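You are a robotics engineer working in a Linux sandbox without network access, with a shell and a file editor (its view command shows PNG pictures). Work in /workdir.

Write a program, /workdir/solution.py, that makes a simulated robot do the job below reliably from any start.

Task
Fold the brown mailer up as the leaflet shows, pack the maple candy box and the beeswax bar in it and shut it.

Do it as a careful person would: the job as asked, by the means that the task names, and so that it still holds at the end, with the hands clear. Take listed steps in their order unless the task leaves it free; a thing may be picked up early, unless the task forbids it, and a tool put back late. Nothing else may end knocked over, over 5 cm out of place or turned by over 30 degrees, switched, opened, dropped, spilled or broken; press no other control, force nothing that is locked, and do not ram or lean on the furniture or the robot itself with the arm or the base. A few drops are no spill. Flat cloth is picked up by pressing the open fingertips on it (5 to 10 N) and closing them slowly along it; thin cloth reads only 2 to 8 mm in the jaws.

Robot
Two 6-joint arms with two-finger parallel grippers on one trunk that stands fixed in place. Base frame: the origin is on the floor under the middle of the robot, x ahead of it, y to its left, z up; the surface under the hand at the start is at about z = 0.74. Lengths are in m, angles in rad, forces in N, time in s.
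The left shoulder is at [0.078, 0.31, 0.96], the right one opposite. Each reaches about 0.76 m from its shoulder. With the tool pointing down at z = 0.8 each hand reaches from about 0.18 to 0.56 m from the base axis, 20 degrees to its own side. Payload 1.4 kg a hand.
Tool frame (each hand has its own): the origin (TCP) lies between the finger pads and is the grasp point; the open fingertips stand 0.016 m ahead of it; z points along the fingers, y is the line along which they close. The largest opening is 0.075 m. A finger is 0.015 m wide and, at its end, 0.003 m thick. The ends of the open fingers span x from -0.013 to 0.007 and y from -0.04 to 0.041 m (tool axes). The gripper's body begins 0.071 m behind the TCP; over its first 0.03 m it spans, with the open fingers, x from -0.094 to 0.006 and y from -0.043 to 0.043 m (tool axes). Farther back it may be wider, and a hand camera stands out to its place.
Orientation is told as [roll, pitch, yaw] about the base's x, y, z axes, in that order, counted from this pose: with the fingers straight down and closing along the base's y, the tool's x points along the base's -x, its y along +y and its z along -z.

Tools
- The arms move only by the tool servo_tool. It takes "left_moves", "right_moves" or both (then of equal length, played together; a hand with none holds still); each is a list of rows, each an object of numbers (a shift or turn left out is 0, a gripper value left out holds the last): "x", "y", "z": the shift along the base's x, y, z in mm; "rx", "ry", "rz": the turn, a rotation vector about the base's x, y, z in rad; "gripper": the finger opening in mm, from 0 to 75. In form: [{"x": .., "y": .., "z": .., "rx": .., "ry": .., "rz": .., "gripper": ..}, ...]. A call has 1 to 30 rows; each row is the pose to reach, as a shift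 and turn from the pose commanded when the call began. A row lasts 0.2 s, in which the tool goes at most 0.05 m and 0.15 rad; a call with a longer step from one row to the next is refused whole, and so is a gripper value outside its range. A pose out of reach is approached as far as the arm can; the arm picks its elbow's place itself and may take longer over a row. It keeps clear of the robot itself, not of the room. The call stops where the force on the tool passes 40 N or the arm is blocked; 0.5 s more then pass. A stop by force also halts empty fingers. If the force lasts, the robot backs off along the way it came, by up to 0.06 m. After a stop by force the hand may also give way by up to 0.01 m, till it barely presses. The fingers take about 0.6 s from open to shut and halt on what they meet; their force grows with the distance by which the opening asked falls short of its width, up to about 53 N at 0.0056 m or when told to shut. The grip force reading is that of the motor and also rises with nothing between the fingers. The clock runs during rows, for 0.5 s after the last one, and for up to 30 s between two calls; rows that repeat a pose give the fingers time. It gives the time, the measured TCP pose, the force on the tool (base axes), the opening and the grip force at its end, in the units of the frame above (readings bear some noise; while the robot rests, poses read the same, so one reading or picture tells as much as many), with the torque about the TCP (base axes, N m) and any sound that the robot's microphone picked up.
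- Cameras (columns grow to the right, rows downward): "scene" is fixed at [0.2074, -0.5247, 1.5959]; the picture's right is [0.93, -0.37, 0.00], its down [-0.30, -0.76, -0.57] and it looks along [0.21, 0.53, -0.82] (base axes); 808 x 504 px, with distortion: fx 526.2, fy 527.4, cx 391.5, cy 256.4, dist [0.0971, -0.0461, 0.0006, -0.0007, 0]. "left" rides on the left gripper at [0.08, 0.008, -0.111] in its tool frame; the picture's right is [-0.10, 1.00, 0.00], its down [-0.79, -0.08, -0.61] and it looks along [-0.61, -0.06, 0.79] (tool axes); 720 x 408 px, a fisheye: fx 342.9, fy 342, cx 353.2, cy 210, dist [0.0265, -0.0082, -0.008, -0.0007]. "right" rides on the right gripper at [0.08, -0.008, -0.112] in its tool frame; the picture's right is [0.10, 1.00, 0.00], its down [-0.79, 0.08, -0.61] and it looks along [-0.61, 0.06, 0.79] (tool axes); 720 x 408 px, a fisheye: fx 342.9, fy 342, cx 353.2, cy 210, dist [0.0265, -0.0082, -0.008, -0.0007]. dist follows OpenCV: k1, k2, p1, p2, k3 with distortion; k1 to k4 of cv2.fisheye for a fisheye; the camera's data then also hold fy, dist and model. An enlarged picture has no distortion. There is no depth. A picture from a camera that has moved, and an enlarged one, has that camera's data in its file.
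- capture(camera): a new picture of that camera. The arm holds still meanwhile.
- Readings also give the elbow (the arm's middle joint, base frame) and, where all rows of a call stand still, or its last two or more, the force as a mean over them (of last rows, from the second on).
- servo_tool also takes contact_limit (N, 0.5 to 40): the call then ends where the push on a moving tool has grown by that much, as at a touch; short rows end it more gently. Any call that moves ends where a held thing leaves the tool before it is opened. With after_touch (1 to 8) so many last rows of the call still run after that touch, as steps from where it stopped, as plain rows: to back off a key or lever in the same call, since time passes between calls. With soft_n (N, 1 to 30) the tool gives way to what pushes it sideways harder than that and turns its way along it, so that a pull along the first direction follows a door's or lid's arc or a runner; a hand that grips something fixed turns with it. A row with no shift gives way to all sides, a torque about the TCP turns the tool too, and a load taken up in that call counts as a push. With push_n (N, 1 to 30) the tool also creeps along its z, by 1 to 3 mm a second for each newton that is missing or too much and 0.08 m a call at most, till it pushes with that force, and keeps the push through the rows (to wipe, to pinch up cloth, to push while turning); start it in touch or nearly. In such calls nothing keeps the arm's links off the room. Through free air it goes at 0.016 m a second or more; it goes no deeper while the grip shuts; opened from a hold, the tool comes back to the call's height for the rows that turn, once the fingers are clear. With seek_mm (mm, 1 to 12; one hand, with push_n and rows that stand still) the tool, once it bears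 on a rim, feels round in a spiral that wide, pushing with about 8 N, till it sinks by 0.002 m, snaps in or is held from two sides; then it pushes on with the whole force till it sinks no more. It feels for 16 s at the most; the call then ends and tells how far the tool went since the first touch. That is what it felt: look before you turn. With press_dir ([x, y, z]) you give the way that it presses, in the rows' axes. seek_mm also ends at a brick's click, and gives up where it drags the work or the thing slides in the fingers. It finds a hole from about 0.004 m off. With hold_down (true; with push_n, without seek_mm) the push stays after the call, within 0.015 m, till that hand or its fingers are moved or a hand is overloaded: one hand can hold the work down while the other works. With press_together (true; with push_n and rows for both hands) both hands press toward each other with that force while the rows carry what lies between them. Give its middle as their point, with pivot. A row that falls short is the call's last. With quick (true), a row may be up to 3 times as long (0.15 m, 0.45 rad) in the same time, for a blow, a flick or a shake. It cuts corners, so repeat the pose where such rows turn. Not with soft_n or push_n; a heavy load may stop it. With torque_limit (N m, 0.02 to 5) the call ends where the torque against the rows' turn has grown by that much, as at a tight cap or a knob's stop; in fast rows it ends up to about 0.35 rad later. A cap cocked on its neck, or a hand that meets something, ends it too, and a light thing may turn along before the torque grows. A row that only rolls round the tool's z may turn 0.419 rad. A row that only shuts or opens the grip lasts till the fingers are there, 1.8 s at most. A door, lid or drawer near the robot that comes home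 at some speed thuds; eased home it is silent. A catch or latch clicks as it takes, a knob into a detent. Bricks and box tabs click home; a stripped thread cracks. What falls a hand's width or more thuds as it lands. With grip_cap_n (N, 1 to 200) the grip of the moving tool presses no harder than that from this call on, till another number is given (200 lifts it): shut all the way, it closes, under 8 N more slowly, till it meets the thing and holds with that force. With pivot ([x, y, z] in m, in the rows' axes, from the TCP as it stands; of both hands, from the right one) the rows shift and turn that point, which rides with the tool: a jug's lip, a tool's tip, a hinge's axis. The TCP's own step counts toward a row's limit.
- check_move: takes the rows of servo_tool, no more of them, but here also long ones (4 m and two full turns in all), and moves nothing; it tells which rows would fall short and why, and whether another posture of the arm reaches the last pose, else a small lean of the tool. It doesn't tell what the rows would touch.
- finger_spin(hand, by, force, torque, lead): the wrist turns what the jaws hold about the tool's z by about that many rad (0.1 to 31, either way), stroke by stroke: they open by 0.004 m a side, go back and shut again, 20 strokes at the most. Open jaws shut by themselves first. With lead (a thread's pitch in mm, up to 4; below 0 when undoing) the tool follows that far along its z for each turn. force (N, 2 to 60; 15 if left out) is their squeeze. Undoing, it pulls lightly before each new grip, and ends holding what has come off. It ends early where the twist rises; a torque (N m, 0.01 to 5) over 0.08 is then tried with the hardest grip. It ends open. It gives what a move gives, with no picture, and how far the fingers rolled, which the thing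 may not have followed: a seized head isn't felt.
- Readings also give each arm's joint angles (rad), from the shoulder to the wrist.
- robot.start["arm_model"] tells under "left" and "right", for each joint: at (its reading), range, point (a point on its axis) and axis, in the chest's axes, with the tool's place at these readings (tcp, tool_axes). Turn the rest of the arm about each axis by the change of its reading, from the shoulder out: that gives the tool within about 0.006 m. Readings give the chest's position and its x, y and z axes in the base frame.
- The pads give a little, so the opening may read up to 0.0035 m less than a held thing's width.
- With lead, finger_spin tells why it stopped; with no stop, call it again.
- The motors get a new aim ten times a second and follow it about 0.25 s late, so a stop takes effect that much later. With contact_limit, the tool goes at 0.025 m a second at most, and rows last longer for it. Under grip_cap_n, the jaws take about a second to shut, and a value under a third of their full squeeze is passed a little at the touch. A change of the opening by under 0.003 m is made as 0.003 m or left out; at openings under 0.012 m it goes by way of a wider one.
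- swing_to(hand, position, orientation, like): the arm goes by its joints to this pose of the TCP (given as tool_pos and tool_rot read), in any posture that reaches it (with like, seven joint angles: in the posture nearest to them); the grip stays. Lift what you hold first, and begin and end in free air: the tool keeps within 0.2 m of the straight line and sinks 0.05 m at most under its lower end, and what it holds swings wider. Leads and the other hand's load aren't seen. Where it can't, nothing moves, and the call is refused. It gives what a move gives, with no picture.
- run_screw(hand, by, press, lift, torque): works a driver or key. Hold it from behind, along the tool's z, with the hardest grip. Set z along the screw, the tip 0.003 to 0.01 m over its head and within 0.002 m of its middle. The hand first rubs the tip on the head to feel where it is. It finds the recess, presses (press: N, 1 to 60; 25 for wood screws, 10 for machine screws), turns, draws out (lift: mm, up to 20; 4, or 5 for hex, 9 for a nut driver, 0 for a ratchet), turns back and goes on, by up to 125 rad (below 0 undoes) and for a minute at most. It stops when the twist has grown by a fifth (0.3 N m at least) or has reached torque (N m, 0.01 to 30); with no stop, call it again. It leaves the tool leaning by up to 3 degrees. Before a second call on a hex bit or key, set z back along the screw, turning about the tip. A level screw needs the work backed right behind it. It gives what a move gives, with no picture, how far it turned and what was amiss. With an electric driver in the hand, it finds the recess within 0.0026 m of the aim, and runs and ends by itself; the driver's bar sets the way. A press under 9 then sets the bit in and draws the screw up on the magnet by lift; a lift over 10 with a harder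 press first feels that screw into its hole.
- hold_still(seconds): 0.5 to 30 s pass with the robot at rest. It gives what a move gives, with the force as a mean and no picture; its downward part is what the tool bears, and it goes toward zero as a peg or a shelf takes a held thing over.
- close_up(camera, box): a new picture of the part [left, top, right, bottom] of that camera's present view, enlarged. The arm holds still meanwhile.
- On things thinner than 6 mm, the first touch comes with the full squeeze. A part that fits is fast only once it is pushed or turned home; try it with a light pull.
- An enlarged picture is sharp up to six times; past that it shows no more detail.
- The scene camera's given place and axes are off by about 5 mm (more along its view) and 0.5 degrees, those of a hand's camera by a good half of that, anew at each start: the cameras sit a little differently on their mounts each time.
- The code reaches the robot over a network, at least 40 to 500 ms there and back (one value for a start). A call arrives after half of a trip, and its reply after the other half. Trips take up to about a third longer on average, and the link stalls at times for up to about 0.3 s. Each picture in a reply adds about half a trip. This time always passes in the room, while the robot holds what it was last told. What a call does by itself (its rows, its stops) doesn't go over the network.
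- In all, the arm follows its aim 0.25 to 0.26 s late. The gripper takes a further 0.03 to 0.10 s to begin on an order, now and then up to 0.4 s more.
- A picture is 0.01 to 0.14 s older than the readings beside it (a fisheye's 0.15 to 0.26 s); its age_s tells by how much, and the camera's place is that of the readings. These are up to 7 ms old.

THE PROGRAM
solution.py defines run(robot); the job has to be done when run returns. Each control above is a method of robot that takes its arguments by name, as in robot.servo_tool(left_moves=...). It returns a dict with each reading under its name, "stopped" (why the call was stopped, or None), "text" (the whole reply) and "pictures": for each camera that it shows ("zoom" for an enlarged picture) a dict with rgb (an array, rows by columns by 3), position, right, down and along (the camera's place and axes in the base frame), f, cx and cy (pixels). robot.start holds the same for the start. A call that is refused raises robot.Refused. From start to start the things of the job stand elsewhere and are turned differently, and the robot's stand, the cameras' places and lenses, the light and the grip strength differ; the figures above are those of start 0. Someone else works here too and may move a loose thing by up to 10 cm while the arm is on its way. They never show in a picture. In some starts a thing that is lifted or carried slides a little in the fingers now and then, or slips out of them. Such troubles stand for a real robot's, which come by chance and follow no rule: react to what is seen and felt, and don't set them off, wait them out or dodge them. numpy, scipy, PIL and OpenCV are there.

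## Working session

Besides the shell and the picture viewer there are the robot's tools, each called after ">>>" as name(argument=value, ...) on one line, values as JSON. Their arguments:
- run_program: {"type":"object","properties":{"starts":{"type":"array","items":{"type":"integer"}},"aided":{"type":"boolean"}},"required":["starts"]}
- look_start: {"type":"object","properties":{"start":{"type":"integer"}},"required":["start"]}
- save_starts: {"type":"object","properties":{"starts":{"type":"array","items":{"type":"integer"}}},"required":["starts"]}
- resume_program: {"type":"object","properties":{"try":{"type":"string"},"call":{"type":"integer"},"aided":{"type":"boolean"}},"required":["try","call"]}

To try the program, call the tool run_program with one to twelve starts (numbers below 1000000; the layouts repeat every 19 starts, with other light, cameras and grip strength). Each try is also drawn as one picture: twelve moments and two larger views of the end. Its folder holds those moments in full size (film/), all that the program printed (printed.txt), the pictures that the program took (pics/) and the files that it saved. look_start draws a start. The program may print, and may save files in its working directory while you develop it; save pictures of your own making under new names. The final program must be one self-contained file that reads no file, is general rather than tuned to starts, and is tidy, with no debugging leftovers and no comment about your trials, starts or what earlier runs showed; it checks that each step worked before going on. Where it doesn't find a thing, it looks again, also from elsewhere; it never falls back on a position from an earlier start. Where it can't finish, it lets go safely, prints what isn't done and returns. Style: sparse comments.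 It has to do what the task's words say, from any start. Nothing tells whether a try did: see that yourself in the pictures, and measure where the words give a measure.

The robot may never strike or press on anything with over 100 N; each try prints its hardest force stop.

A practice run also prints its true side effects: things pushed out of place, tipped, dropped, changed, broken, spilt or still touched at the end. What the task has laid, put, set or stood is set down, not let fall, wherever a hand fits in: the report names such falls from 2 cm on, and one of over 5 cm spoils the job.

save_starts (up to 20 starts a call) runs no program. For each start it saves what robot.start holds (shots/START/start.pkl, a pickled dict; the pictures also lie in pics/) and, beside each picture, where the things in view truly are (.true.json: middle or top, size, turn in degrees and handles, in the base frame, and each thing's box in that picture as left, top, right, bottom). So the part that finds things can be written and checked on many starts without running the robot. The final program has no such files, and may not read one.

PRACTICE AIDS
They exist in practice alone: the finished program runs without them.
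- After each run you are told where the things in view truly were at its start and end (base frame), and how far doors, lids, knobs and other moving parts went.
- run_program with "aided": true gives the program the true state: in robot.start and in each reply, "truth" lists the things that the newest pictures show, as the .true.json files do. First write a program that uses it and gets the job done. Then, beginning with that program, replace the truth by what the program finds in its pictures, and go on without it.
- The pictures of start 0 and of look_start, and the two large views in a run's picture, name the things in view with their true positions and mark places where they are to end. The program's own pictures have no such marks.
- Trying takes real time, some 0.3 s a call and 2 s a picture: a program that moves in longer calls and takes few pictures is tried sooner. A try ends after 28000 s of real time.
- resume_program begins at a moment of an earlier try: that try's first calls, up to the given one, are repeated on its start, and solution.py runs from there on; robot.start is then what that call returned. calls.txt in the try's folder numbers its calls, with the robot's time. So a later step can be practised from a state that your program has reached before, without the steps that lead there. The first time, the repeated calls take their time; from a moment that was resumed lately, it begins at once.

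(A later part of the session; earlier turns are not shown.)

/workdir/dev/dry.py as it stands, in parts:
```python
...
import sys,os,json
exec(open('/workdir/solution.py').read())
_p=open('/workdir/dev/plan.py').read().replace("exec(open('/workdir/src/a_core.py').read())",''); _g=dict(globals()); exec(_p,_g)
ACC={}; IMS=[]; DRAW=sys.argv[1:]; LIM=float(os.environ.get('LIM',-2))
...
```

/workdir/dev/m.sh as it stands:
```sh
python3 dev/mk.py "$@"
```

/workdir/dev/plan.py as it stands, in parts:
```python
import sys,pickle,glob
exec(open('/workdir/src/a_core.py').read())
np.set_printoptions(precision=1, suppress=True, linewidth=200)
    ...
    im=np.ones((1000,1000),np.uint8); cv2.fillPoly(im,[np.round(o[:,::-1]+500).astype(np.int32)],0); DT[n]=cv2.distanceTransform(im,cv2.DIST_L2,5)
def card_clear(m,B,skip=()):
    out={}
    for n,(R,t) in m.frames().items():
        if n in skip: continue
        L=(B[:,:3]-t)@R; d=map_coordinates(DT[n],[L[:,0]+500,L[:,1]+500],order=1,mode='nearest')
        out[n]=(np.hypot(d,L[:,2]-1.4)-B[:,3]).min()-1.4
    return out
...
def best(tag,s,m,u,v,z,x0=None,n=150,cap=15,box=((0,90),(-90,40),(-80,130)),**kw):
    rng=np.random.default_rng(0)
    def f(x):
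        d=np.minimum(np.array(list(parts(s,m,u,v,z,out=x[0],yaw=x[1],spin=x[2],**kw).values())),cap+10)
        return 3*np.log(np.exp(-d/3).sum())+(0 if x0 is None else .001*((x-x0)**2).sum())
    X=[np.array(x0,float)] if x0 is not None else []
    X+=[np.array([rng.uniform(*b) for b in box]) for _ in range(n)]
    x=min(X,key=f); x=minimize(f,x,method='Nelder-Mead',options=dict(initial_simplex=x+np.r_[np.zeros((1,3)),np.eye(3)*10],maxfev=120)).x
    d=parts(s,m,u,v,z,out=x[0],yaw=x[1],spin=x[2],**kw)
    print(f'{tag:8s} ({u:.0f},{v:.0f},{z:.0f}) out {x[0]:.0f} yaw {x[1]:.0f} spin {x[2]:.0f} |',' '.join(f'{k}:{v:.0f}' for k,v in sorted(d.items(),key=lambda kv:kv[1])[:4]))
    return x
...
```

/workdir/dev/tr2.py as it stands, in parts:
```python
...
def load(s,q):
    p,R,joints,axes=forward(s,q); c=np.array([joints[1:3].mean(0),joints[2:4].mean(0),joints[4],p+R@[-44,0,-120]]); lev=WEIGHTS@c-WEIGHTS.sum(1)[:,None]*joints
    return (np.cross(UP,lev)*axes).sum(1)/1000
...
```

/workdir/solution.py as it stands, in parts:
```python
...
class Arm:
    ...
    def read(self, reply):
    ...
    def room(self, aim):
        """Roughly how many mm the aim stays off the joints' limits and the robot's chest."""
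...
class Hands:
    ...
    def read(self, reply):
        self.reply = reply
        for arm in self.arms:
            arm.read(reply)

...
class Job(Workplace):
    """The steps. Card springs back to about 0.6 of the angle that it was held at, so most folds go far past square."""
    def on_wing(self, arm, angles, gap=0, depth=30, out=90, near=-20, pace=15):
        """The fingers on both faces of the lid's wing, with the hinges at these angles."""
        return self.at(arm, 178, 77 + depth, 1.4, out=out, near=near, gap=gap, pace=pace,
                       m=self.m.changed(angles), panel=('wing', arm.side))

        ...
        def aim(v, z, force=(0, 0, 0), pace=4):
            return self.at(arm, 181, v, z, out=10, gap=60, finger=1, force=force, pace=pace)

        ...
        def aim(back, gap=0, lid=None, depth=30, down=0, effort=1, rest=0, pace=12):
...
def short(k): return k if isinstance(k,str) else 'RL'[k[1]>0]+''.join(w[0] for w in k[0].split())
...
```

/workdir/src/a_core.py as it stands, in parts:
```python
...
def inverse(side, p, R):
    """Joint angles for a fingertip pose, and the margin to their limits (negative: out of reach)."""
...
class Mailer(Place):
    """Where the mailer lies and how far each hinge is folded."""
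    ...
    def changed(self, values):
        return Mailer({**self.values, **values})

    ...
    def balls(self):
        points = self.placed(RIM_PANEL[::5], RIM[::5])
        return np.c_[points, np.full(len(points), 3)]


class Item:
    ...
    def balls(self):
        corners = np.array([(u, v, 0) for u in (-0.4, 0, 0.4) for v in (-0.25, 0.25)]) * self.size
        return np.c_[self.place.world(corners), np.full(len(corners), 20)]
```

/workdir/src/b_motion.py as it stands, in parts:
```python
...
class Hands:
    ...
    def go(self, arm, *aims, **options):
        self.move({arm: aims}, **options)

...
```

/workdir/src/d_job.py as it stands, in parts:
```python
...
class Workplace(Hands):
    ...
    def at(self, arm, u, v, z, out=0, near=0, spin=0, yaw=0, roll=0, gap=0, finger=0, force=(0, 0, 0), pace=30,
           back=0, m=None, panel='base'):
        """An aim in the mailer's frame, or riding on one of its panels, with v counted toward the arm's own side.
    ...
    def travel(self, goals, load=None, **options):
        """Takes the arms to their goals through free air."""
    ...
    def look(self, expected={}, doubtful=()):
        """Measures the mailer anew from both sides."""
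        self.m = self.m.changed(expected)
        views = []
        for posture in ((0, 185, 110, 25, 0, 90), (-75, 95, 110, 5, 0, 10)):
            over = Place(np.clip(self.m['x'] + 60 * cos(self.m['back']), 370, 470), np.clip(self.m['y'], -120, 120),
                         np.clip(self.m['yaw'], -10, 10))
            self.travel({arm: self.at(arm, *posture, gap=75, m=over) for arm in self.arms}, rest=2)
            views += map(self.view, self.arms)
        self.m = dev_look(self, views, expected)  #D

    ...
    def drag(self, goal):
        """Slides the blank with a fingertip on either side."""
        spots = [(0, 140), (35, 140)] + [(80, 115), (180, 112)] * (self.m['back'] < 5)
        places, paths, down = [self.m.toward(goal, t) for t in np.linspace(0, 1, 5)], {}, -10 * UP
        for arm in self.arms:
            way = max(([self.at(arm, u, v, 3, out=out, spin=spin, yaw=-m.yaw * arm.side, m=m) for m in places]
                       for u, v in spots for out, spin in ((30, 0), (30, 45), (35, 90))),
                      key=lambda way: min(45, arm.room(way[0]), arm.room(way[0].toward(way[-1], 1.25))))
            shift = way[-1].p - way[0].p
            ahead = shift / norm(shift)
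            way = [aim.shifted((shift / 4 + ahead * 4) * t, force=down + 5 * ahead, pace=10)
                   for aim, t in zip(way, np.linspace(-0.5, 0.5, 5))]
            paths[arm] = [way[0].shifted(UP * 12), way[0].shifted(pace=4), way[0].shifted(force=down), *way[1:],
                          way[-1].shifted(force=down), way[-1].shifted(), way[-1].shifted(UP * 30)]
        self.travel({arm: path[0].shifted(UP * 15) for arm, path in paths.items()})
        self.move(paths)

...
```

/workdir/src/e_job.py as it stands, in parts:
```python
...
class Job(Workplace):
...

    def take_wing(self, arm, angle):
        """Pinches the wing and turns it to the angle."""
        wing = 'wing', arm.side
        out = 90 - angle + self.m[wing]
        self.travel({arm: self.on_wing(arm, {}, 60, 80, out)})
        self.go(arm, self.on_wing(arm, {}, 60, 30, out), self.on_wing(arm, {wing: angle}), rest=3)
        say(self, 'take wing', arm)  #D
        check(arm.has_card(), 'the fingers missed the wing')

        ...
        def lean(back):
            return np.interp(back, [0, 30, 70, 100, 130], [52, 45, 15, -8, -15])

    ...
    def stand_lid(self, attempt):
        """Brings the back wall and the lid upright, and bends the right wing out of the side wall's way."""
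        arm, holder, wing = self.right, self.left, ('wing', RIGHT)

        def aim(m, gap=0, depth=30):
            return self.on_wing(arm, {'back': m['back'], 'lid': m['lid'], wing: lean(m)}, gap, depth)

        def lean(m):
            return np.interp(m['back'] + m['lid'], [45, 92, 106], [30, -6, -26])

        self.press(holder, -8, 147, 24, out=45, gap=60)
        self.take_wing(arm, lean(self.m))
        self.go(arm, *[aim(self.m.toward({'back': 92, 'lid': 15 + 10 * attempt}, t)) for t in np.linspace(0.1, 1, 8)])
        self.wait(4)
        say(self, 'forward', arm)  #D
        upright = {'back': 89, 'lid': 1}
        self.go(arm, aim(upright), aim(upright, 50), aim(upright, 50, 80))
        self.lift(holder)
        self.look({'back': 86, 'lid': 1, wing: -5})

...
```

```bash
cd /workdir && cat > dev/q0.py <<'E'
import sys,os,json,pickle
exec(open('/workdir/solution.py').read())
_p=open('/workdir/dev/plan.py').read().replace("exec(open('/workdir/src/a_core.py').read())",''); _g=dict(globals()); exec(_p,_g)
class Stub:
    n=0; time=0; T={}
r=Stub(); r.start=pickle.load(open('shots/4/start.pkl','rb')); job=Job(r)
def cc(m,a,aim,n=3):
    q,_=inverse(a.side,aim.p,aim.R); B=_g['dense'](a.side,q,aim.gap,0,20)
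    d={short(k):v for k,v in _g['card_clear'](m,B[:-34]).items()}|{'b/'+short(k):v for k,v in _g['card_clear'](m,a.balls(aim)[40:]).items()}
    return f'room {a.room(aim):.0f} {q.round(2).tolist()} '+' '.join(f'{k}:{v:.0f}' for k,v in sorted(d.items(),key=lambda kv:kv[1])[:n])
E
cat > dev/q1.py <<'E'
exec(open('/workdir/dev/q0.py').read())
job.m=Mailer(dict(x=382,y=0,yaw=0,back=76,lid=-26,front=76))
a=job.right; w=('wing',-1)
for near in (-20,-35,-50,-65):
  for b,l,wg in ((76,-26,30),(85,-5,5),(92,15,-5),(92,15,-15),(92,15,-26),(92,25,-26),(89,1,-26),(89,1,-40)):
    ang={'back':b,'lid':l,w:wg}; print(near,b,l,wg,cc(job.m.changed(ang),a,job.on_wing(a,ang,near=near)))
E
python3 dev/q1.py; grep -n "wing" old/src/*.py | head -60
```

```text
-20 76 -26 30 room 126 [0.14, 0.63, 1.66, 0.42, 0.67, -0.31] Rw:-1 b/Rw:34 lid:40
-20 85 -5 5 room 68 [0.09, 0.58, 1.82, 0.43, 0.38, -1.06] Rw:-1 b/Rw:34 lid:40
-20 92 15 -5 room 69 [0.11, 0.42, 2.1, 0.28, 0.38, -1.52] Rw:-1 b/Rw:34 lid:40
-20 92 15 -15 room 20 [0.12, 0.58, 1.78, 0.85, 0.41, -1.96] Rw:-1 b/Rw:34 lid:40
-20 92 15 -26 room -46 [0.14, 0.76, 1.45, 1.31, 0.5, -2.06] Rw:-3 b/Rw:34 lid:40
-20 92 25 -26 room -39 [0.15, 0.59, 1.72, 1.01, 0.52, -2.06] Rw:-4 b/Rw:34 lid:40
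-20 89 1 -26 room -73 [0.12, 1.16, 0.81, 1.54, 0.48, -2.06] Rw:28 b/Rw:36 lid:68
-20 89 1 -40 room -168 [0.16, 1.48, 0.24, 1.54, 0.63, -2.06] b/Rw:32 Rw:53 b/lid:80
-35 76 -26 30 room 85 [0.19, 0.84, 1.2, 0.99, 0.79, -0.51] Rw:-1 lid:33 b/Rw:33
-35 85 -5 5 room 118 [0.17, 0.58, 1.65, 0.72, 0.63, -1.13] Rw:-1 lid:33 b/Rw:33
-35 92 15 -5 room 129 [0.21, 0.3, 2.13, 0.28, 0.68, -1.39] Rw:-1 lid:33 b/Rw:33
-35 92 15 -15 room 77 [0.21, 0.41, 1.91, 0.62, 0.67, -1.67] Rw:-1 lid:33 b/Rw:33
-35 92 15 -26 room 22 [0.22, 0.54, 1.65, 0.96, 0.71, -1.95] Rw:-1 lid:33 b/Rw:33
-35 92 25 -26 room 28 [0.24, 0.38, 1.92, 0.67, 0.75, -1.92] Rw:-1 lid:33 b/Rw:33
-35 89 1 -26 room 4 [0.19, 0.92, 1.07, 1.51, 0.66, -2.01] Rw:-1 lid:33 b/Rw:33
-35 89 1 -40 room -117 [0.22, 1.36, 0.24, 1.54, 0.76, -2.06] b/Rw:47 Rw:60 b/tuck:69
-50 76 -26 30 room -27 [0.25, 1.29, 0.31, 1.54, 0.93, -0.63] Rw:8 tuck:10 lid:13
-50 85 -5 5 room 121 [0.26, 0.63, 1.46, 0.94, 0.88, -1.12] Rw:-1 b/tuck:18 tuck:23
-50 92 15 -5 room 154 [0.33, 0.24, 2.09, 0.36, 0.99, -1.29] Rw:-1 b/tuck:18 tuck:23
-50 92 15 -15 room 110 [0.33, 0.32, 1.94, 0.56, 0.97, -1.51] Rw:-1 b/tuck:18 tuck:22
-50 92 15 -26 room 64 [0.33, 0.41, 1.76, 0.79, 0.97, -1.74] Rw:-1 b/tuck:18 tuck:21
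-50 92 25 -26 room 70 [0.37, 0.26, 2.03, 0.5, 1.04, -1.71] Rw:-1 b/tuck:18 tuck:21
-50 89 1 -26 room 45 [0.28, 0.78, 1.19, 1.31, 0.89, -1.8] Rw:-1 b/tuck:18 tuck:21
-50 89 1 -40 room -21 [0.29, 0.99, 0.82, 1.54, 0.94, -2.06] Rw:8 b/tuck:20 tuck:25
-65 76 -26 30 room -81 [0.31, 1.35, 0.24, 1.54, 1.08, -0.69] tuck:-9 b/tuck:-5 lid:3
-65 85 -5 5 room 80 [0.36, 0.72, 1.24, 1.14, 1.12, -1.08] b/tuck:-7 Rw:-1 tuck:3
-65 92 15 -5 room 170 [0.47, 0.26, 2.0, 0.47, 1.3, -1.2] b/tuck:-7 Rw:-1 tuck:3
-65 92 15 -15 room 135 [0.46, 0.3, 1.91, 0.58, 1.27, -1.38] b/tuck:-6 Rw:-1 tuck:2
-65 92 15 -26 room 95 [0.46, 0.36, 1.81, 0.71, 1.26, -1.59] b/tuck:-6 Rw:-1 tuck:1
-65 92 25 -26 room 100 [0.51, 0.22, 2.07, 0.44, 1.36, -1.56] b/tuck:-6 Rw:-1 tuck:1
-65 89 1 -26 room 65 [0.38, 0.7, 1.26, 1.21, 1.14, -1.65] b/tuck:-6 Rw:-1 tuck:1
-65 89 1 -40 room 27 [0.39, 0.82, 1.06, 1.4, 1.16, -1.91] b/tuck:-5 Rw:-1 tuck:0
old/src/a_core.py:140:        'wing': ('lid', 77, [(120.5, 77), (121.5, 86), (124.5, 93), (131, 103.7), (141.2, 114.2),
old/src/b_motion.py:143:        self.read(self.robot.swing_to(
```

```bash
cd /workdir && cat > dev/q1.py <<'E'
exec(open('/workdir/dev/q0.py').read())
w=('wing',-1)
for x in (270,300):
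  job.m=Mailer(dict(x=x,y=10,yaw=-17,back=78,lid=-26)|{w:-2})
  for a in job.arms:
    for u,v in ((-20,140),(0,140),(35,140),(0,180),(25,190)):
      for out,spin in ((30,0),(30,45),(35,90),(45,90)):
        if a.side<0 or x==270 and u==0: print(x,a.name[0],u,v,out,spin,cc(job.m,a,job.at(a,u,v,3,out=out,spin=spin,yaw=17*a.side)))
E
python3 dev/q1.py
```

```text
270 l 0 140 30 0 room 27 [-0.22, 0.54, 2.27, 0.21, 2.08, -0.25] Lt:14 Li:14 Lo:14
270 l 0 140 30 45 room 60 [-0.32, 0.47, 2.3, 0.19, 2.07, 0.43] Lt:14 Li:14 Lo:14
270 l 0 140 35 90 room 85 [-0.34, 0.38, 2.45, 0.08, 2.14, 1.17] Lt:14 Li:14 Lo:14
270 l 0 140 45 90 room 85 [-0.23, 0.42, 2.49, 0.0, 2.33, 1.25] Lt:11 Li:11 Lo:12
270 l 0 180 30 0 room 38 [-0.09, 0.57, 2.22, 0.31, 2.09, -0.1] Li:14 Lt:32 Lo:38
270 l 0 180 30 45 room 71 [-0.18, 0.48, 2.27, 0.29, 2.09, 0.58] Li:14 Lt:32 Lo:37
270 l 0 180 35 90 room 96 [-0.19, 0.4, 2.42, 0.2, 2.17, 1.35] Li:14 Lt:31 Lo:35
270 l 0 180 45 90 room 96 [-0.08, 0.45, 2.42, 0.19, 2.35, 1.46] Li:11 Lt:33 Lo:38
270 r -20 140 30 0 room -16 [0.44, 0.34, 2.68, -0.12, 1.1, 0.5] b/Rw:12 Ro:14 Rt:14
270 r -20 140 30 45 room -6 [0.58, 0.26, 2.69, -0.11, 1.14, -0.14] b/Rw:14 Rt:14 Ri:14
270 r -20 140 35 90 room -16 [0.65, 0.17, 2.83, -0.26, 1.1, -0.83] Rt:14 Ri:14 Ro:14
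270 r -20 140 45 90 room -16 [0.51, 0.25, 2.92, -0.48, 0.91, -0.9] Rt:11 Ri:11 Ro:12
270 r 0 140 30 0 room -16 [0.38, 0.37, 2.61, -0.05, 1.09, 0.43] b/Rw:-4 Rbe:7 Ro:14
270 r 0 140 30 45 room -1 [0.51, 0.29, 2.62, -0.05, 1.12, -0.21] b/Rw:-3 Rt:14 Ri:14
270 r 0 140 35 90 room 3 [0.57, 0.21, 2.77, -0.19, 1.07, -0.91] Rt:14 Ri:14 Ro:14
270 r 0 140 45 90 room 3 [0.43, 0.27, 2.84, -0.37, 0.87, -0.99] Rt:11 Ri:11 Ro:12
270 r 35 140 30 0 room -16 [0.29, 0.44, 2.48, 0.06, 1.07, 0.34] b/Rw:-5 Rbe:1 Ro:14
270 r 35 140 30 45 room 14 [0.41, 0.36, 2.5, 0.05, 1.09, -0.32] b/Rw:-8 Rbe:-6 Rw:3
270 r 35 140 35 90 room 36 [0.45, 0.27, 2.65, -0.07, 1.03, -1.04] b/Rw:12 Rbe:12 Rt:14
270 r 35 140 45 90 room 36 [0.32, 0.32, 2.7, -0.2, 0.84, -1.13] Rt:11 Ri:11 Ro:12
270 r 0 180 30 0 room -16 [0.23, 0.33, 2.68, -0.0, 1.06, 0.26] Ri:14 b/Rw:28 Rt:28
270 r 0 180 30 45 room -6 [0.37, 0.23, 2.71, -0.01, 1.09, -0.36] Ri:14 b/Rw:26 Rt:28
270 r 0 180 35 90 room -9 [0.42, 0.13, 2.85, -0.12, 1.02, -1.08] Ri:14 Rt:31 Ro:35
270 r 0 180 45 90 room -9 [0.25, 0.22, 2.89, -0.21, 0.82, -1.23] Ri:11 Rt:33 Ro:38
270 r 25 190 30 0 room -16 [0.13, 0.38, 2.59, 0.1, 1.05, 0.15] Ri:14 b/Rw:35 Rt:36
270 r 25 190 30 45 room -1 [0.26, 0.27, 2.64, 0.08, 1.07, -0.48] Ri:14 b/Rw:25 Rt:34
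270 r 25 190 35 90 room 12 [0.29, 0.18, 2.78, -0.01, 0.99, -1.23] Ri:14 Rt:37 Ro:42
270 r 25 190 45 90 room 12 [0.13, 0.26, 2.79, -0.04, 0.79, -1.39] Ri:11 Rt:41 Ro:46
300 r -20 140 30 0 room -16 [0.39, 0.4, 2.56, -0.03, 1.09, 0.44] b/Rw:12 Ro:14 Rt:14
300 r -20 140 30 45 room -0 [0.51, 0.32, 2.57, -0.03, 1.12, -0.21] b/Rw:14 Rt:14 Ri:14
300 r -20 140 35 90 room 13 [0.56, 0.24, 2.72, -0.17, 1.06, -0.91] Rt:14 Ri:14 Ro:14
300 r -20 140 45 90 room 13 [0.44, 0.3, 2.79, -0.35, 0.88, -0.99] Rt:11 Ri:11 Ro:12
300 r 0 140 30 0 room -16 [0.34, 0.44, 2.48, 0.03, 1.08, 0.38] b/Rw:-4 Rbe:7 Ro:14
300 r 0 140 30 45 room 11 [0.45, 0.36, 2.5, 0.03, 1.1, -0.27] b/Rw:-3 Rt:14 Ri:14
300 r 0 140 35 90 room 33 [0.5, 0.27, 2.65, -0.1, 1.04, -0.99] Rt:14 Ri:14 Ro:14
300 r 0 140 45 90 room 33 [0.37, 0.32, 2.72, -0.25, 0.85, -1.06] Rt:11 Ri:11 Ro:12
300 r 35 140 30 0 room 8 [0.26, 0.5, 2.35, 0.14, 1.07, 0.3] b/Rw:-5 Rbe:1 Ro:14
300 r 35 140 30 45 room 42 [0.37, 0.43, 2.38, 0.13, 1.09, -0.37] b/Rw:-8 Rbe:-6 Rw:3
300 r 35 140 35 90 room 66 [0.4, 0.34, 2.52, 0.01, 1.01, -1.1] b/Rw:12 Rbe:12 Rt:14
300 r 35 140 45 90 room 66 [0.28, 0.39, 2.58, -0.09, 0.82, -1.18] Rt:11 Ri:11 Ro:12
300 r 0 180 30 0 room -16 [0.2, 0.4, 2.55, 0.08, 1.06, 0.23] Ri:14 b/Rw:28 Rt:28
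300 r 0 180 30 45 room 3 [0.33, 0.3, 2.59, 0.07, 1.08, -0.41] Ri:14 b/Rw:26 Rt:28
300 r 0 180 35 90 room 21 [0.35, 0.21, 2.73, -0.04, 1.0, -1.15] Ri:14 Rt:31 Ro:35
300 r 0 180 45 90 room 21 [0.21, 0.28, 2.76, -0.11, 0.81, -1.28] Ri:11 Rt:33 Ro:38
300 r 25 190 30 0 room -16 [0.12, 0.44, 2.46, 0.17, 1.05, 0.14] Ri:14 b/Rw:35 Rt:36
300 r 25 190 30 45 room 19 [0.23, 0.35, 2.51, 0.15, 1.06, -0.52] Ri:14 b/Rw:25 Rt:34
300 r 25 190 35 90 room 42 [0.25, 0.26, 2.65, 0.06, 0.98, -1.27] Ri:14 Rt:37 Ro:42
300 r 25 190 45 90 room 42 [0.11, 0.33, 2.66, 0.04, 0.79, -1.41] Ri:11 Rt:41 Ro:46
```

```bash
cd /workdir && python3 - <<'E'
import re
p='src/d_job.py'; s=open(p).read()
s=s.replace("""        spots = [(0, 140), (35, 140)] + [(80, 115), (180, 112)] * (self.m['back'] < 5)
""","""        flat = self.m['back'] < 10
        spots = [(0, 140), (35, 140)] + [(80, 115), (180, 112)] * flat
""")
s=s.replace("for out, spin in ((30, 0), (30, 45), (35, 90))),","for out, spin in [(30, 0), (30, 45)] * flat + [(42, 90)]),")
s=s.replace("(-75, 95, 110, 5, 0, 10)):","(-75, 95 + 40 * (self.m['tuck'] > 20), 110, 5, 0, 10)):")
open(p,'w').write(s)
p='src/e_job.py'; s=open(p).read()
s=s.replace("def take_wing(self, arm, angle):","def take_wing(self, arm, angle, near=-20):")
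s=s.replace("""        self.travel({arm: self.on_wing(arm, {}, 60, 80, out)})
        self.go(arm, self.on_wing(arm, {}, 60, 30, out), self.on_wing(arm, {wing: angle}), rest=3)""","""        self.travel({arm: self.on_wing(arm, {}, 60, 80, out, near)})
        self.go(arm, self.on_wing(arm, {}, 60, 30, out, near), self.on_wing(arm, {wing: angle}, near=near), rest=3)""")
s=s.replace("wing: lean(m)}, gap, depth)","wing: lean(m)}, gap, depth, near=-38)")
s=s.replace("self.take_wing(arm, lean(self.m))","self.take_wing(arm, lean(self.m), -38)")
open(p,'w').write(s)
E
dev/m.sh - && S=4 LIM=-5 python3 dev/dry.py; python3 - <<'E'
import pickle
for s in range(19):
    d=pickle.load(open(f'/workdir/shots/{s}/start.pkl','rb'))['pictures']['scene']; print(s,[round(x,2) for x in d['position']],round(d['f']),d['rgb'].shape,end=' | ')
E
```

```text
back  pinch      r:Rw -5@2 
front moved      r:body/Rw -21@5, r:Rw -12@9, r:Rbe -6@5 
front up         r:room -19@9 [0.45, -0.45, 3.01, -0.71, 1.12, -0.27]
rollL squeezed   l:Lbe -7@8 
rollR squeezed   r:Rbe -7@8 
wingL held       l:body/Lw -7@4, l:Lw -6@1 
wingL end        l:body/Lw -6@0 
wingR held       r:body/Rw -7@4, r:Rw -6@1 
wingR end        r:body/Rw -6@0 
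tuck  held       r:tuck -9@9, r:lid -8@9 
tuck  end        r:tuck -7@0, r:lid -6@0 
shut  end        r:body/tuck -14@1, r:tuck -14@1 
0 [np.float64(0.21), np.float64(-0.52), np.float64(1.6)] 526 (504, 808, 3) | 1 [np.float64(-0.06), np.float64(0.95), np.float64(1.7)] 666 (504, 808, 3) | 2 [np.float64(0.07), np.float64(-0.73), np.float64(1.38)] 677 (504, 808, 3) | 3 [np.float64(0.19), np.float64(0.72), np.float64(1.59)] 459 (504, 808, 3) | 4 [np.float64(0.24), np.float64(0.58), np.float64(1.66)] 596 (504, 808, 3) | 5 [np.float64(-0.13), np.float64(-0.79), np.float64(1.82)] 677 (504, 808, 3) | 6 [np.float64(0.09), np.float64(-0.42), np.float64(1.69)] 498 (504, 808, 3) | 7 [np.float64(0.16), np.float64(-0.49), np.float64(1.66)] 444 (504, 808, 3) | 8 [np.float64(0.11), np.float64(0.11), np.float64(1.83)] 617 (504, 808, 3) | 9 [np.float64(0.1), np.float64(0.62), np.float64(1.47)] 616 (504, 808, 3) | 10 [np.float64(0.22), np.float64(0.71), np.float64(1.41)] 650 (504, 808, 3) | 11 [np.float64(0.13), np.float64(0.72), np.float64(1.21)] 629 (504, 808, 3) | 12 [np.float64(0.2), np.float64(0.56), np.float64(1.64)] 533 (504, 808, 3) | 13 [np.float64(0.15), np.float64(0.61), np.float64(1.6)] 479 (504, 808, 3) | 14 [np.float64(0.22), np.float64(0.7), np.float64(1.36)] 493 (504, 808, 3) | 15 [np.float64(-0.26), np.float64(-0.71), np.float64(1.8)] 677 (504, 808, 3) | 16 [np.float64(0.17), np.float64(-0.51), np.float64(1.66)] 421 (504, 808, 3) | 17 [np.float64(0.07), np.float64(-0.65), np.float64(1.47)] 677 (504, 808, 3) | 18 [np.float64(-0.45), np.float64(-0.8), np.float64(2.28)] 677 (504, 808, 3) | 
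```

>>> run_program(starts=[4,0,1,2], aided=true)

```text
start 4: the program ran to its end; ended at 219 s after 111 calls; force stops 0; side effects: none; picture: runs/083_start4/film.png
truly, at the start (base frame, m): brown mailer middle [0.419, 0.02, 0.741], turned -72.0 degrees; maple candy box middle [0.542, 0.26, 0.749], turned -105.0 degrees; brown mailer inside top [0.423, 0.021, 0.743], turned -72.0 degrees; beeswax bar middle [0.485, -0.336, 0.748], turned 107.0 degrees; brown mailer right front ear middle [0.372, -0.109, 0.741], turned to -0.0 degrees (shut 90.0, open 0.0); brown mailer front wall middle [0.338, -0.006, 0.741], turned to 0.0 degrees (shut 90.0, open 0.0); brown mailer right outer wall middle [0.455, -0.094, 0.741], turned to -0.0 degrees (shut 90.0, open 0.0); brown mailer right wall top middle [0.466, -0.128, 0.741], turned to 0.0 degrees (shut 90.0, open 0.0); brown mailer right inner wall middle [0.476, -0.16, 0.741], turned to 0.0 degrees (shut 90.0, open 0.0); brown mailer left front ear middle [0.306, 0.098, 0.741], turned to -0.0 degrees (shut 90.0, open 0.0); brown mailer right back ear middle [0.532, -0.058, 0.741], turned to 0.0 degrees (shut 90.0, open 0.0); brown mailer back wall middle [0.5, 0.046, 0.741], turned to -0.0 degrees (shut 90.0, open 0.0); brown mailer left outer wall middle [0.382, 0.134, 0.741], turned to -0.0 degrees (shut 90.0, open 0.0); brown mailer left inner wall middle [0.361, 0.2, 0.741], turned to 0.0 degrees (shut 90.0, open 0.0); brown mailer left wall top middle [0.372, 0.167, 0.741], turned to 0.0 degrees (shut 90.0, open 0.0); brown mailer right lid wing middle [0.611, -0.024, 0.741], turned to 0.0 degrees (shut 90.0, open 0.0)
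truly, at the end (base frame, m): brown mailer middle [0.325, 0.021, 0.742], turned -107.0 degrees; maple candy box middle [0.457, 0.416, 0.749], turned 180.0 degrees; brown mailer inside top [0.329, 0.019, 0.743], turned -107.0 degrees; beeswax bar middle [0.458, -0.407, 0.748], turned -179.0 degrees; brown mailer right lid wing middle [0.387, -0.103, 0.846], turned to -1.5 degrees (shut 90.0, open 0.0); brown mailer right back ear middle [0.353, -0.101, 0.771], turned to -9.8 degrees (shut 90.0, open 0.0); brown mailer right outer wall middle [0.29, -0.094, 0.742], turned to 0.4 degrees (shut 90.0, open 0.0); brown mailer left front ear middle [0.276, 0.149, 0.742], turned to 0.2 degrees (shut 90.0, open 0.0); brown mailer left outer wall middle [0.36, 0.135, 0.742], turned to 0.2 degrees (shut 90.0, open 0.0); brown mailer right wall top middle [0.28, -0.128, 0.742], turned to 0.4 degrees (shut 90.0, open 0.0); brown mailer left lid wing middle [0.444, 0.089, 0.847], turned to 0.1 degrees (shut 90.0, open 0.0); brown mailer right front ear middle [0.213, -0.059, 0.742], turned to 0.8 degrees (shut 90.0, open 0.0); brown mailer left back ear middle [0.416, 0.106, 0.771], turned to -9.8 degrees (shut 90.0, open 0.0); brown mailer left wall top middle [0.37, 0.169, 0.742], turned to 0.2 degrees (shut 90.0, open 0.0); brown mailer lid middle [0.415, -0.007, 0.846], turned to -26.8 degrees (shut 90.0, open 0.0); brown mailer right inner wall middle [0.27, -0.16, 0.742], turned to -0.0 degrees (shut 90.0, open 0.0)
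truly, parts that move: brown mailer right front ear turns from 90 (shut) to 0 (open) degrees: -0 at the start, -0 to 0.8 on the way, 0.8 at the end; brown mailer front wall turns from 90 (shut) to 0 (open) degrees: 0 at the start, 0 to 0 on the way, 0 at the end; brown mailer right outer wall turns from 90 (shut) to 0 (open) degrees: -0 at the start, -0 to 0.9 on the way, 0.4 at the end; brown mailer right wall top turns from 90 (shut) to 0 (open) degrees: 0 at the start, 0 to 0.4 on the way, 0.4 at the end; brown mailer right inner wall turns from 90 (shut) to 0 (open) degrees: 0 at the start, 0 to 0 on the way, -0 at the end; brown mailer left front ear turns from 90 (shut) to 0 (open) degrees: -0 at the start, -0 to 0.2 on the way, 0.2 at the end; brown mailer right back ear turns from 90 (shut) to 0 (open) degrees: 0 at the start, -24.2 to 0 on the way, -9.8 at the end; brown mailer back wall turns from 90 (shut) to 0 (open) degrees: -0 at the start, -0 to 108.4 on the way, 93 at the end

start 0: the program ran to its end; ended at 497 s after 211 calls; force stops 0; side effects: none; picture: runs/083_start0/film.png
truly, at the start (base frame, m): brown mailer middle [0.299, -0.036, 0.741], turned -99.0 degrees; maple candy box middle [0.567, 0.174, 0.749], turned 167.0 degrees; brown mailer inside top [0.303, -0.036, 0.743], turned -99.0 degrees; beeswax bar middle [0.351, -0.324, 0.748], turned -42.0 degrees; brown mailer right outer wall middle [0.281, -0.154, 0.741], turned to -0.0 degrees (shut 90.0, open 0.0); brown mailer right wall top middle [0.276, -0.189, 0.741], turned to 0.0 degrees (shut 90.0, open 0.0); brown mailer right back ear middle [0.366, -0.156, 0.741], turned to 0.0 degrees (shut 90.0, open 0.0); brown mailer right inner wall middle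 [0.271, -0.223, 0.741], turned to 0.0 degrees (shut 90.0, open 0.0); brown mailer right front ear middle [0.2, -0.131, 0.741], turned to -0.0 degrees (shut 90.0, open 0.0); brown mailer back wall middle [0.384, -0.049, 0.741], turned to -0.0 degrees (shut 90.0, open 0.0); brown mailer right lid wing middle [0.452, -0.16, 0.741], turned to 0.0 degrees (shut 90.0, open 0.0); brown mailer front wall middle [0.215, -0.023, 0.741], turned to 0.0 degrees (shut 90.0, open 0.0); brown mailer lid middle [0.467, -0.061, 0.741], turned to -0.0 degrees (shut 90.0, open 0.0); brown mailer left back ear middle [0.399, 0.059, 0.741], turned to 0.0 degrees (shut 90.0, open 0.0); brown mailer left outer wall middle [0.318, 0.083, 0.741], turned to -0.0 degrees (shut 90.0, open 0.0); brown mailer left front ear middle [0.233, 0.084, 0.741], turned to -0.0 degrees (shut 90.0, open 0.0)
truly, at the end (base frame, m): brown mailer middle [0.386, 0.004, 0.742], turned -89.0 degrees; maple candy box middle [0.462, 0.413, 0.749], turned -180.0 degrees; brown mailer inside top [0.39, 0.004, 0.743], turned -89.0 degrees; beeswax bar middle [0.461, -0.407, 0.748], turned 1.0 degrees; brown mailer left front ear middle [0.352, 0.085, 0.774], turned to 98.4 degrees (shut 90.0, open 0.0); brown mailer right front ear middle [0.354, -0.077, 0.774], turned to 99.6 degrees (shut 90.0, open 0.0); brown mailer right back ear middle [0.436, -0.082, 0.779], turned to 85.2 degrees (shut 90.0, open 0.0); brown mailer left back ear middle [0.433, 0.092, 0.779], turned to 84.0 degrees (shut 90.0, open 0.0); brown mailer left outer wall middle [0.385, 0.124, 0.742], turned to -0.0 degrees (shut 90.0, open 0.0); brown mailer right outer wall middle [0.388, -0.116, 0.742], turned to 0.0 degrees (shut 90.0, open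 0.0); brown mailer front wall middle [0.329, 0.003, 0.773], turned to 84.6 degrees (shut 90.0, open 0.0); brown mailer left wall top middle [0.384, 0.159, 0.742], turned to 0.3 degrees (shut 90.0, open 0.0); brown mailer right wall top middle [0.388, -0.151, 0.742], turned to -0.0 degrees (shut 90.0, open 0.0); brown mailer left inner wall middle [0.384, 0.193, 0.742], turned to 0.5 degrees (shut 90.0, open 0.0); brown mailer right inner wall middle [0.389, -0.185, 0.742], turned to 0.6 degrees (shut 90.0, open 0.0); brown mailer right lid wing middle [0.514, -0.094, 0.829], turned to 5.0 degrees (shut 90.0, open 0.0)
truly, parts that move: brown mailer right outer wall turns from 90 (shut) to 0 (open) degrees: -0 at the start, -0.1 to 1 on the way, 0 at the end; brown mailer right wall top turns from 90 (shut) to 0 (open) degrees: 0 at the start, 0 to 0.8 on the way, -0 at the end; brown mailer right back ear turns from 90 (shut) to 0 (open) degrees: 0 at the start, -25.2 to 145 on the way, 85.2 at the end; brown mailer right inner wall turns from 90 (shut) to 0 (open) degrees: 0 at the start, 0 to 0.6 on the way, 0.6 at the end; brown mailer right front ear turns from 90 (shut) to 0 (open) degrees: -0 at the start, -72.8 to 169.1 on the way, 99.6 at the end; brown mailer back wall turns from 90 (shut) to 0 (open) degrees: -0 at the start, -0 to 107 on the way, 60.2 at the end; brown mailer right lid wing turns from 90 (shut) to 0 (open) degrees: 0 at the start, -16.1 to 65.9 on the way, 5 at the end; brown mailer front wall turns from 90 (shut) to 0 (open) degrees: 0 at the start, 0 to 159.4 on the way, 84.6 at the end

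start 1: the program ran to its end; ended at 218 s after 107 calls; force stops 0; side effects: none; picture: runs/083_start1/film.png
truly, at the start (base frame, m): brown mailer middle [0.337, -0.004, 0.741], turned -107.0 degrees; maple candy box middle [0.325, 0.377, 0.749], turned -147.0 degrees; brown mailer inside top [0.341, -0.005, 0.743], turned -107.0 degrees; beeswax bar middle [0.572, -0.384, 0.748], turned -78.0 degrees; brown mailer right wall top middle [0.293, -0.152, 0.741], turned to 0.0 degrees (shut 90.0, open 0.0); brown mailer right outer wall middle [0.303, -0.119, 0.741], turned to -0.0 degrees (shut 90.0, open 0.0); brown mailer left front ear middle [0.288, 0.124, 0.741], turned to -0.0 degrees (shut 90.0, open 0.0); brown mailer right inner wall middle [0.284, -0.185, 0.741], turned to 0.0 degrees (shut 90.0, open 0.0); brown mailer right back ear middle [0.387, -0.132, 0.741], turned to 0.0 degrees (shut 90.0, open 0.0); brown mailer front wall middle [0.256, 0.021, 0.741], turned to 0.0 degrees (shut 90.0, open 0.0); brown mailer right front ear middle [0.226, -0.084, 0.741], turned to -0.0 degrees (shut 90.0, open 0.0); brown mailer left outer wall middle [0.372, 0.111, 0.741], turned to -0.0 degrees (shut 90.0, open 0.0); brown mailer left wall top middle [0.382, 0.145, 0.741], turned to 0.0 degrees (shut 90.0, open 0.0); brown mailer left inner wall middle [0.391, 0.178, 0.741], turned to 0.0 degrees (shut 90.0, open 0.0); brown mailer back wall middle [0.42, -0.028, 0.741], turned to -0.0 degrees (shut 90.0, open 0.0); brown mailer right lid wing middle [0.472, -0.148, 0.741], turned to 0.0 degrees (shut 90.0, open 0.0)
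truly, at the end (base frame, m): brown mailer middle [0.328, 0.012, 0.741], turned -104.0 degrees; maple candy box middle [0.456, 0.412, 0.749], turned 179.0 degrees; brown mailer inside top [0.332, 0.011, 0.743], turned -104.0 degrees; beeswax bar middle [0.456, -0.405, 0.748], turned -180.0 degrees; brown mailer right lid wing middle [0.397, -0.108, 0.845], turned to -1.4 degrees (shut 90.0, open 0.0); brown mailer left front ear middle [0.272, 0.138, 0.742], turned to 0.4 degrees (shut 90.0, open 0.0); brown mailer left outer wall middle [0.356, 0.128, 0.742], turned to 0.4 degrees (shut 90.0, open 0.0); brown mailer right outer wall middle [0.299, -0.105, 0.742], turned to 0.3 degrees (shut 90.0, open 0.0); brown mailer right back ear middle [0.364, -0.108, 0.771], turned to -14.8 degrees (shut 90.0, open 0.0); brown mailer left lid wing middle [0.444, 0.086, 0.845], turned to 0.1 degrees (shut 90.0, open 0.0); brown mailer right front ear middle [0.22, -0.074, 0.742], turned to 0.8 degrees (shut 90.0, open 0.0); brown mailer left wall top middle [0.365, 0.162, 0.742], turned to 0.2 degrees (shut 90.0, open 0.0); brown mailer left back ear middle [0.416, 0.101, 0.771], turned to -14.9 degrees (shut 90.0, open 0.0); brown mailer right wall top middle [0.291, -0.138, 0.742], turned to 0.3 degrees (shut 90.0, open 0.0); brown mailer lid middle [0.42, -0.011, 0.845], turned to -30.7 degrees (shut 90.0, open 0.0); brown mailer left inner wall middle [0.373, 0.196, 0.742], turned to 0.0 degrees (shut 90.0, open 0.0)
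truly, parts that move: brown mailer right wall top turns from 90 (shut) to 0 (open) degrees: 0 at the start, 0 to 0.3 on the way, 0.3 at the end; brown mailer right outer wall turns from 90 (shut) to 0 (open) degrees: -0 at the start, -0 to 0.9 on the way, 0.3 at the end; brown mailer left front ear turns from 90 (shut) to 0 (open) degrees: -0 at the start, -0 to 0.4 on the way, 0.4 at the end; brown mailer right inner wall turns from 90 (shut) to 0 (open) degrees: 0 at the start, 0 to 0 on the way, -0 at the end; brown mailer right back ear turns from 90 (shut) to 0 (open) degrees: 0 at the start, -35.1 to 0 on the way, -14.8 at the end; brown mailer front wall turns from 90 (shut) to 0 (open) degrees: 0 at the start, 0 to 0 on the way, 0 at the end; brown mailer right front ear turns from 90 (shut) to 0 (open) degrees: -0 at the start, -0 to 0.8 on the way, 0.8 at the end; brown mailer left outer wall turns from 90 (shut) to 0 (open) degrees: -0 at the start, -1.5 to 0.4 on the way, 0.4 at the end

start 2: the program ran to its end; ended at 502 s after 216 calls; force stops 0; side effects: none; picture: runs/083_start2/film.png
truly, at the start (base frame, m): brown mailer middle [0.301, -0.056, 0.741], turned -66.0 degrees; maple candy box middle [0.441, 0.218, 0.749], turned 11.0 degrees; brown mailer inside top [0.304, -0.054, 0.743], turned -66.0 degrees; beeswax bar middle [0.406, -0.349, 0.748], turned 169.0 degrees; brown mailer left outer wall middle [0.252, 0.054, 0.741], turned to -0.0 degrees (shut 90.0, open 0.0); brown mailer left wall top middle [0.238, 0.086, 0.741], turned to 0.0 degrees (shut 90.0, open 0.0); brown mailer left back ear middle [0.334, 0.077, 0.741], turned to 0.0 degrees (shut 90.0, open 0.0); brown mailer left inner wall middle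 [0.225, 0.117, 0.741], turned to 0.0 degrees (shut 90.0, open 0.0); brown mailer left front ear middle [0.18, 0.01, 0.741], turned to -0.0 degrees (shut 90.0, open 0.0); brown mailer back wall middle [0.379, -0.021, 0.741], turned to -0.0 degrees (shut 90.0, open 0.0); brown mailer right wall top middle [0.363, -0.198, 0.741], turned to 0.0 degrees (shut 90.0, open 0.0); brown mailer right inner wall middle [0.377, -0.229, 0.741], turned to 0.0 degrees (shut 90.0, open 0.0); brown mailer right front ear middle [0.268, -0.189, 0.741], turned to -0.0 degrees (shut 90.0, open 0.0); brown mailer front wall middle [0.223, -0.09, 0.741], turned to 0.0 degrees (shut 90.0, open 0.0); brown mailer right outer wall middle [0.349, -0.166, 0.741], turned to -0.0 degrees (shut 90.0, open 0.0); brown mailer left lid wing middle [0.416, 0.104, 0.741], turned to 0.0 degrees (shut 90.0, open 0.0)
truly, at the end (base frame, m): brown mailer middle [0.38, -0.003, 0.742], turned -90.0 degrees; maple candy box middle [0.455, 0.41, 0.749], turned 0.0 degrees; brown mailer inside top [0.384, -0.003, 0.743], turned -90.0 degrees; beeswax bar middle [0.453, -0.413, 0.748], turned -180.0 degrees; brown mailer right front ear middle [0.341, -0.085, 0.777], turned to 97.4 degrees (shut 90.0, open 0.0); brown mailer left front ear middle [0.342, 0.078, 0.777], turned to 98.6 degrees (shut 90.0, open 0.0); brown mailer right back ear middle [0.428, -0.091, 0.779], turned to 84.4 degrees (shut 90.0, open 0.0); brown mailer left back ear middle [0.429, 0.082, 0.779], turned to 87.9 degrees (shut 90.0, open 0.0); brown mailer left outer wall middle [0.381, 0.117, 0.742], turned to -0.0 degrees (shut 90.0, open 0.0); brown mailer right outer wall middle [0.38, -0.123, 0.742], turned to 0.0 degrees (shut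 90.0, open 0.0); brown mailer front wall middle [0.318, -0.003, 0.772], turned to 75.0 degrees (shut 90.0, open 0.0); brown mailer left wall top middle [0.381, 0.152, 0.742], turned to 0.3 degrees (shut 90.0, open 0.0); brown mailer right wall top middle [0.38, -0.158, 0.742], turned to -0.1 degrees (shut 90.0, open 0.0); brown mailer left inner wall middle [0.381, 0.186, 0.742], turned to 0.6 degrees (shut 90.0, open 0.0); brown mailer right inner wall middle [0.38, -0.192, 0.742], turned to 0.4 degrees (shut 90.0, open 0.0); brown mailer right lid wing middle [0.506, -0.104, 0.829], turned to 8.1 degrees (shut 90.0, open 0.0)
truly, parts that move: brown mailer left outer wall turns from 90 (shut) to 0 (open) degrees: -0 at the start, -1 to 3.3 on the way, -0 at the end; brown mailer left wall top turns from 90 (shut) to 0 (open) degrees: 0 at the start, -0.3 to 0.9 on the way, 0.3 at the end; brown mailer left back ear turns from 90 (shut) to 0 (open) degrees: 0 at the start, -23.3 to 149.5 on the way, 87.9 at the end; brown mailer left inner wall turns from 90 (shut) to 0 (open) degrees: 0 at the start, 0 to 0.6 on the way, 0.6 at the end; brown mailer left front ear turns from 90 (shut) to 0 (open) degrees: -0 at the start, -13.1 to 167.8 on the way, 98.6 at the end; brown mailer back wall turns from 90 (shut) to 0 (open) degrees: -0 at the start, -0 to 107.6 on the way, 60.5 at the end; brown mailer right wall top turns from 90 (shut) to 0 (open) degrees: 0 at the start, -0.3 to 0.5 on the way, -0.1 at the end; brown mailer right inner wall turns from 90 (shut) to 0 (open) degrees: 0 at the start, 0 to 0.4 on the way, 0.4 at the end
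```

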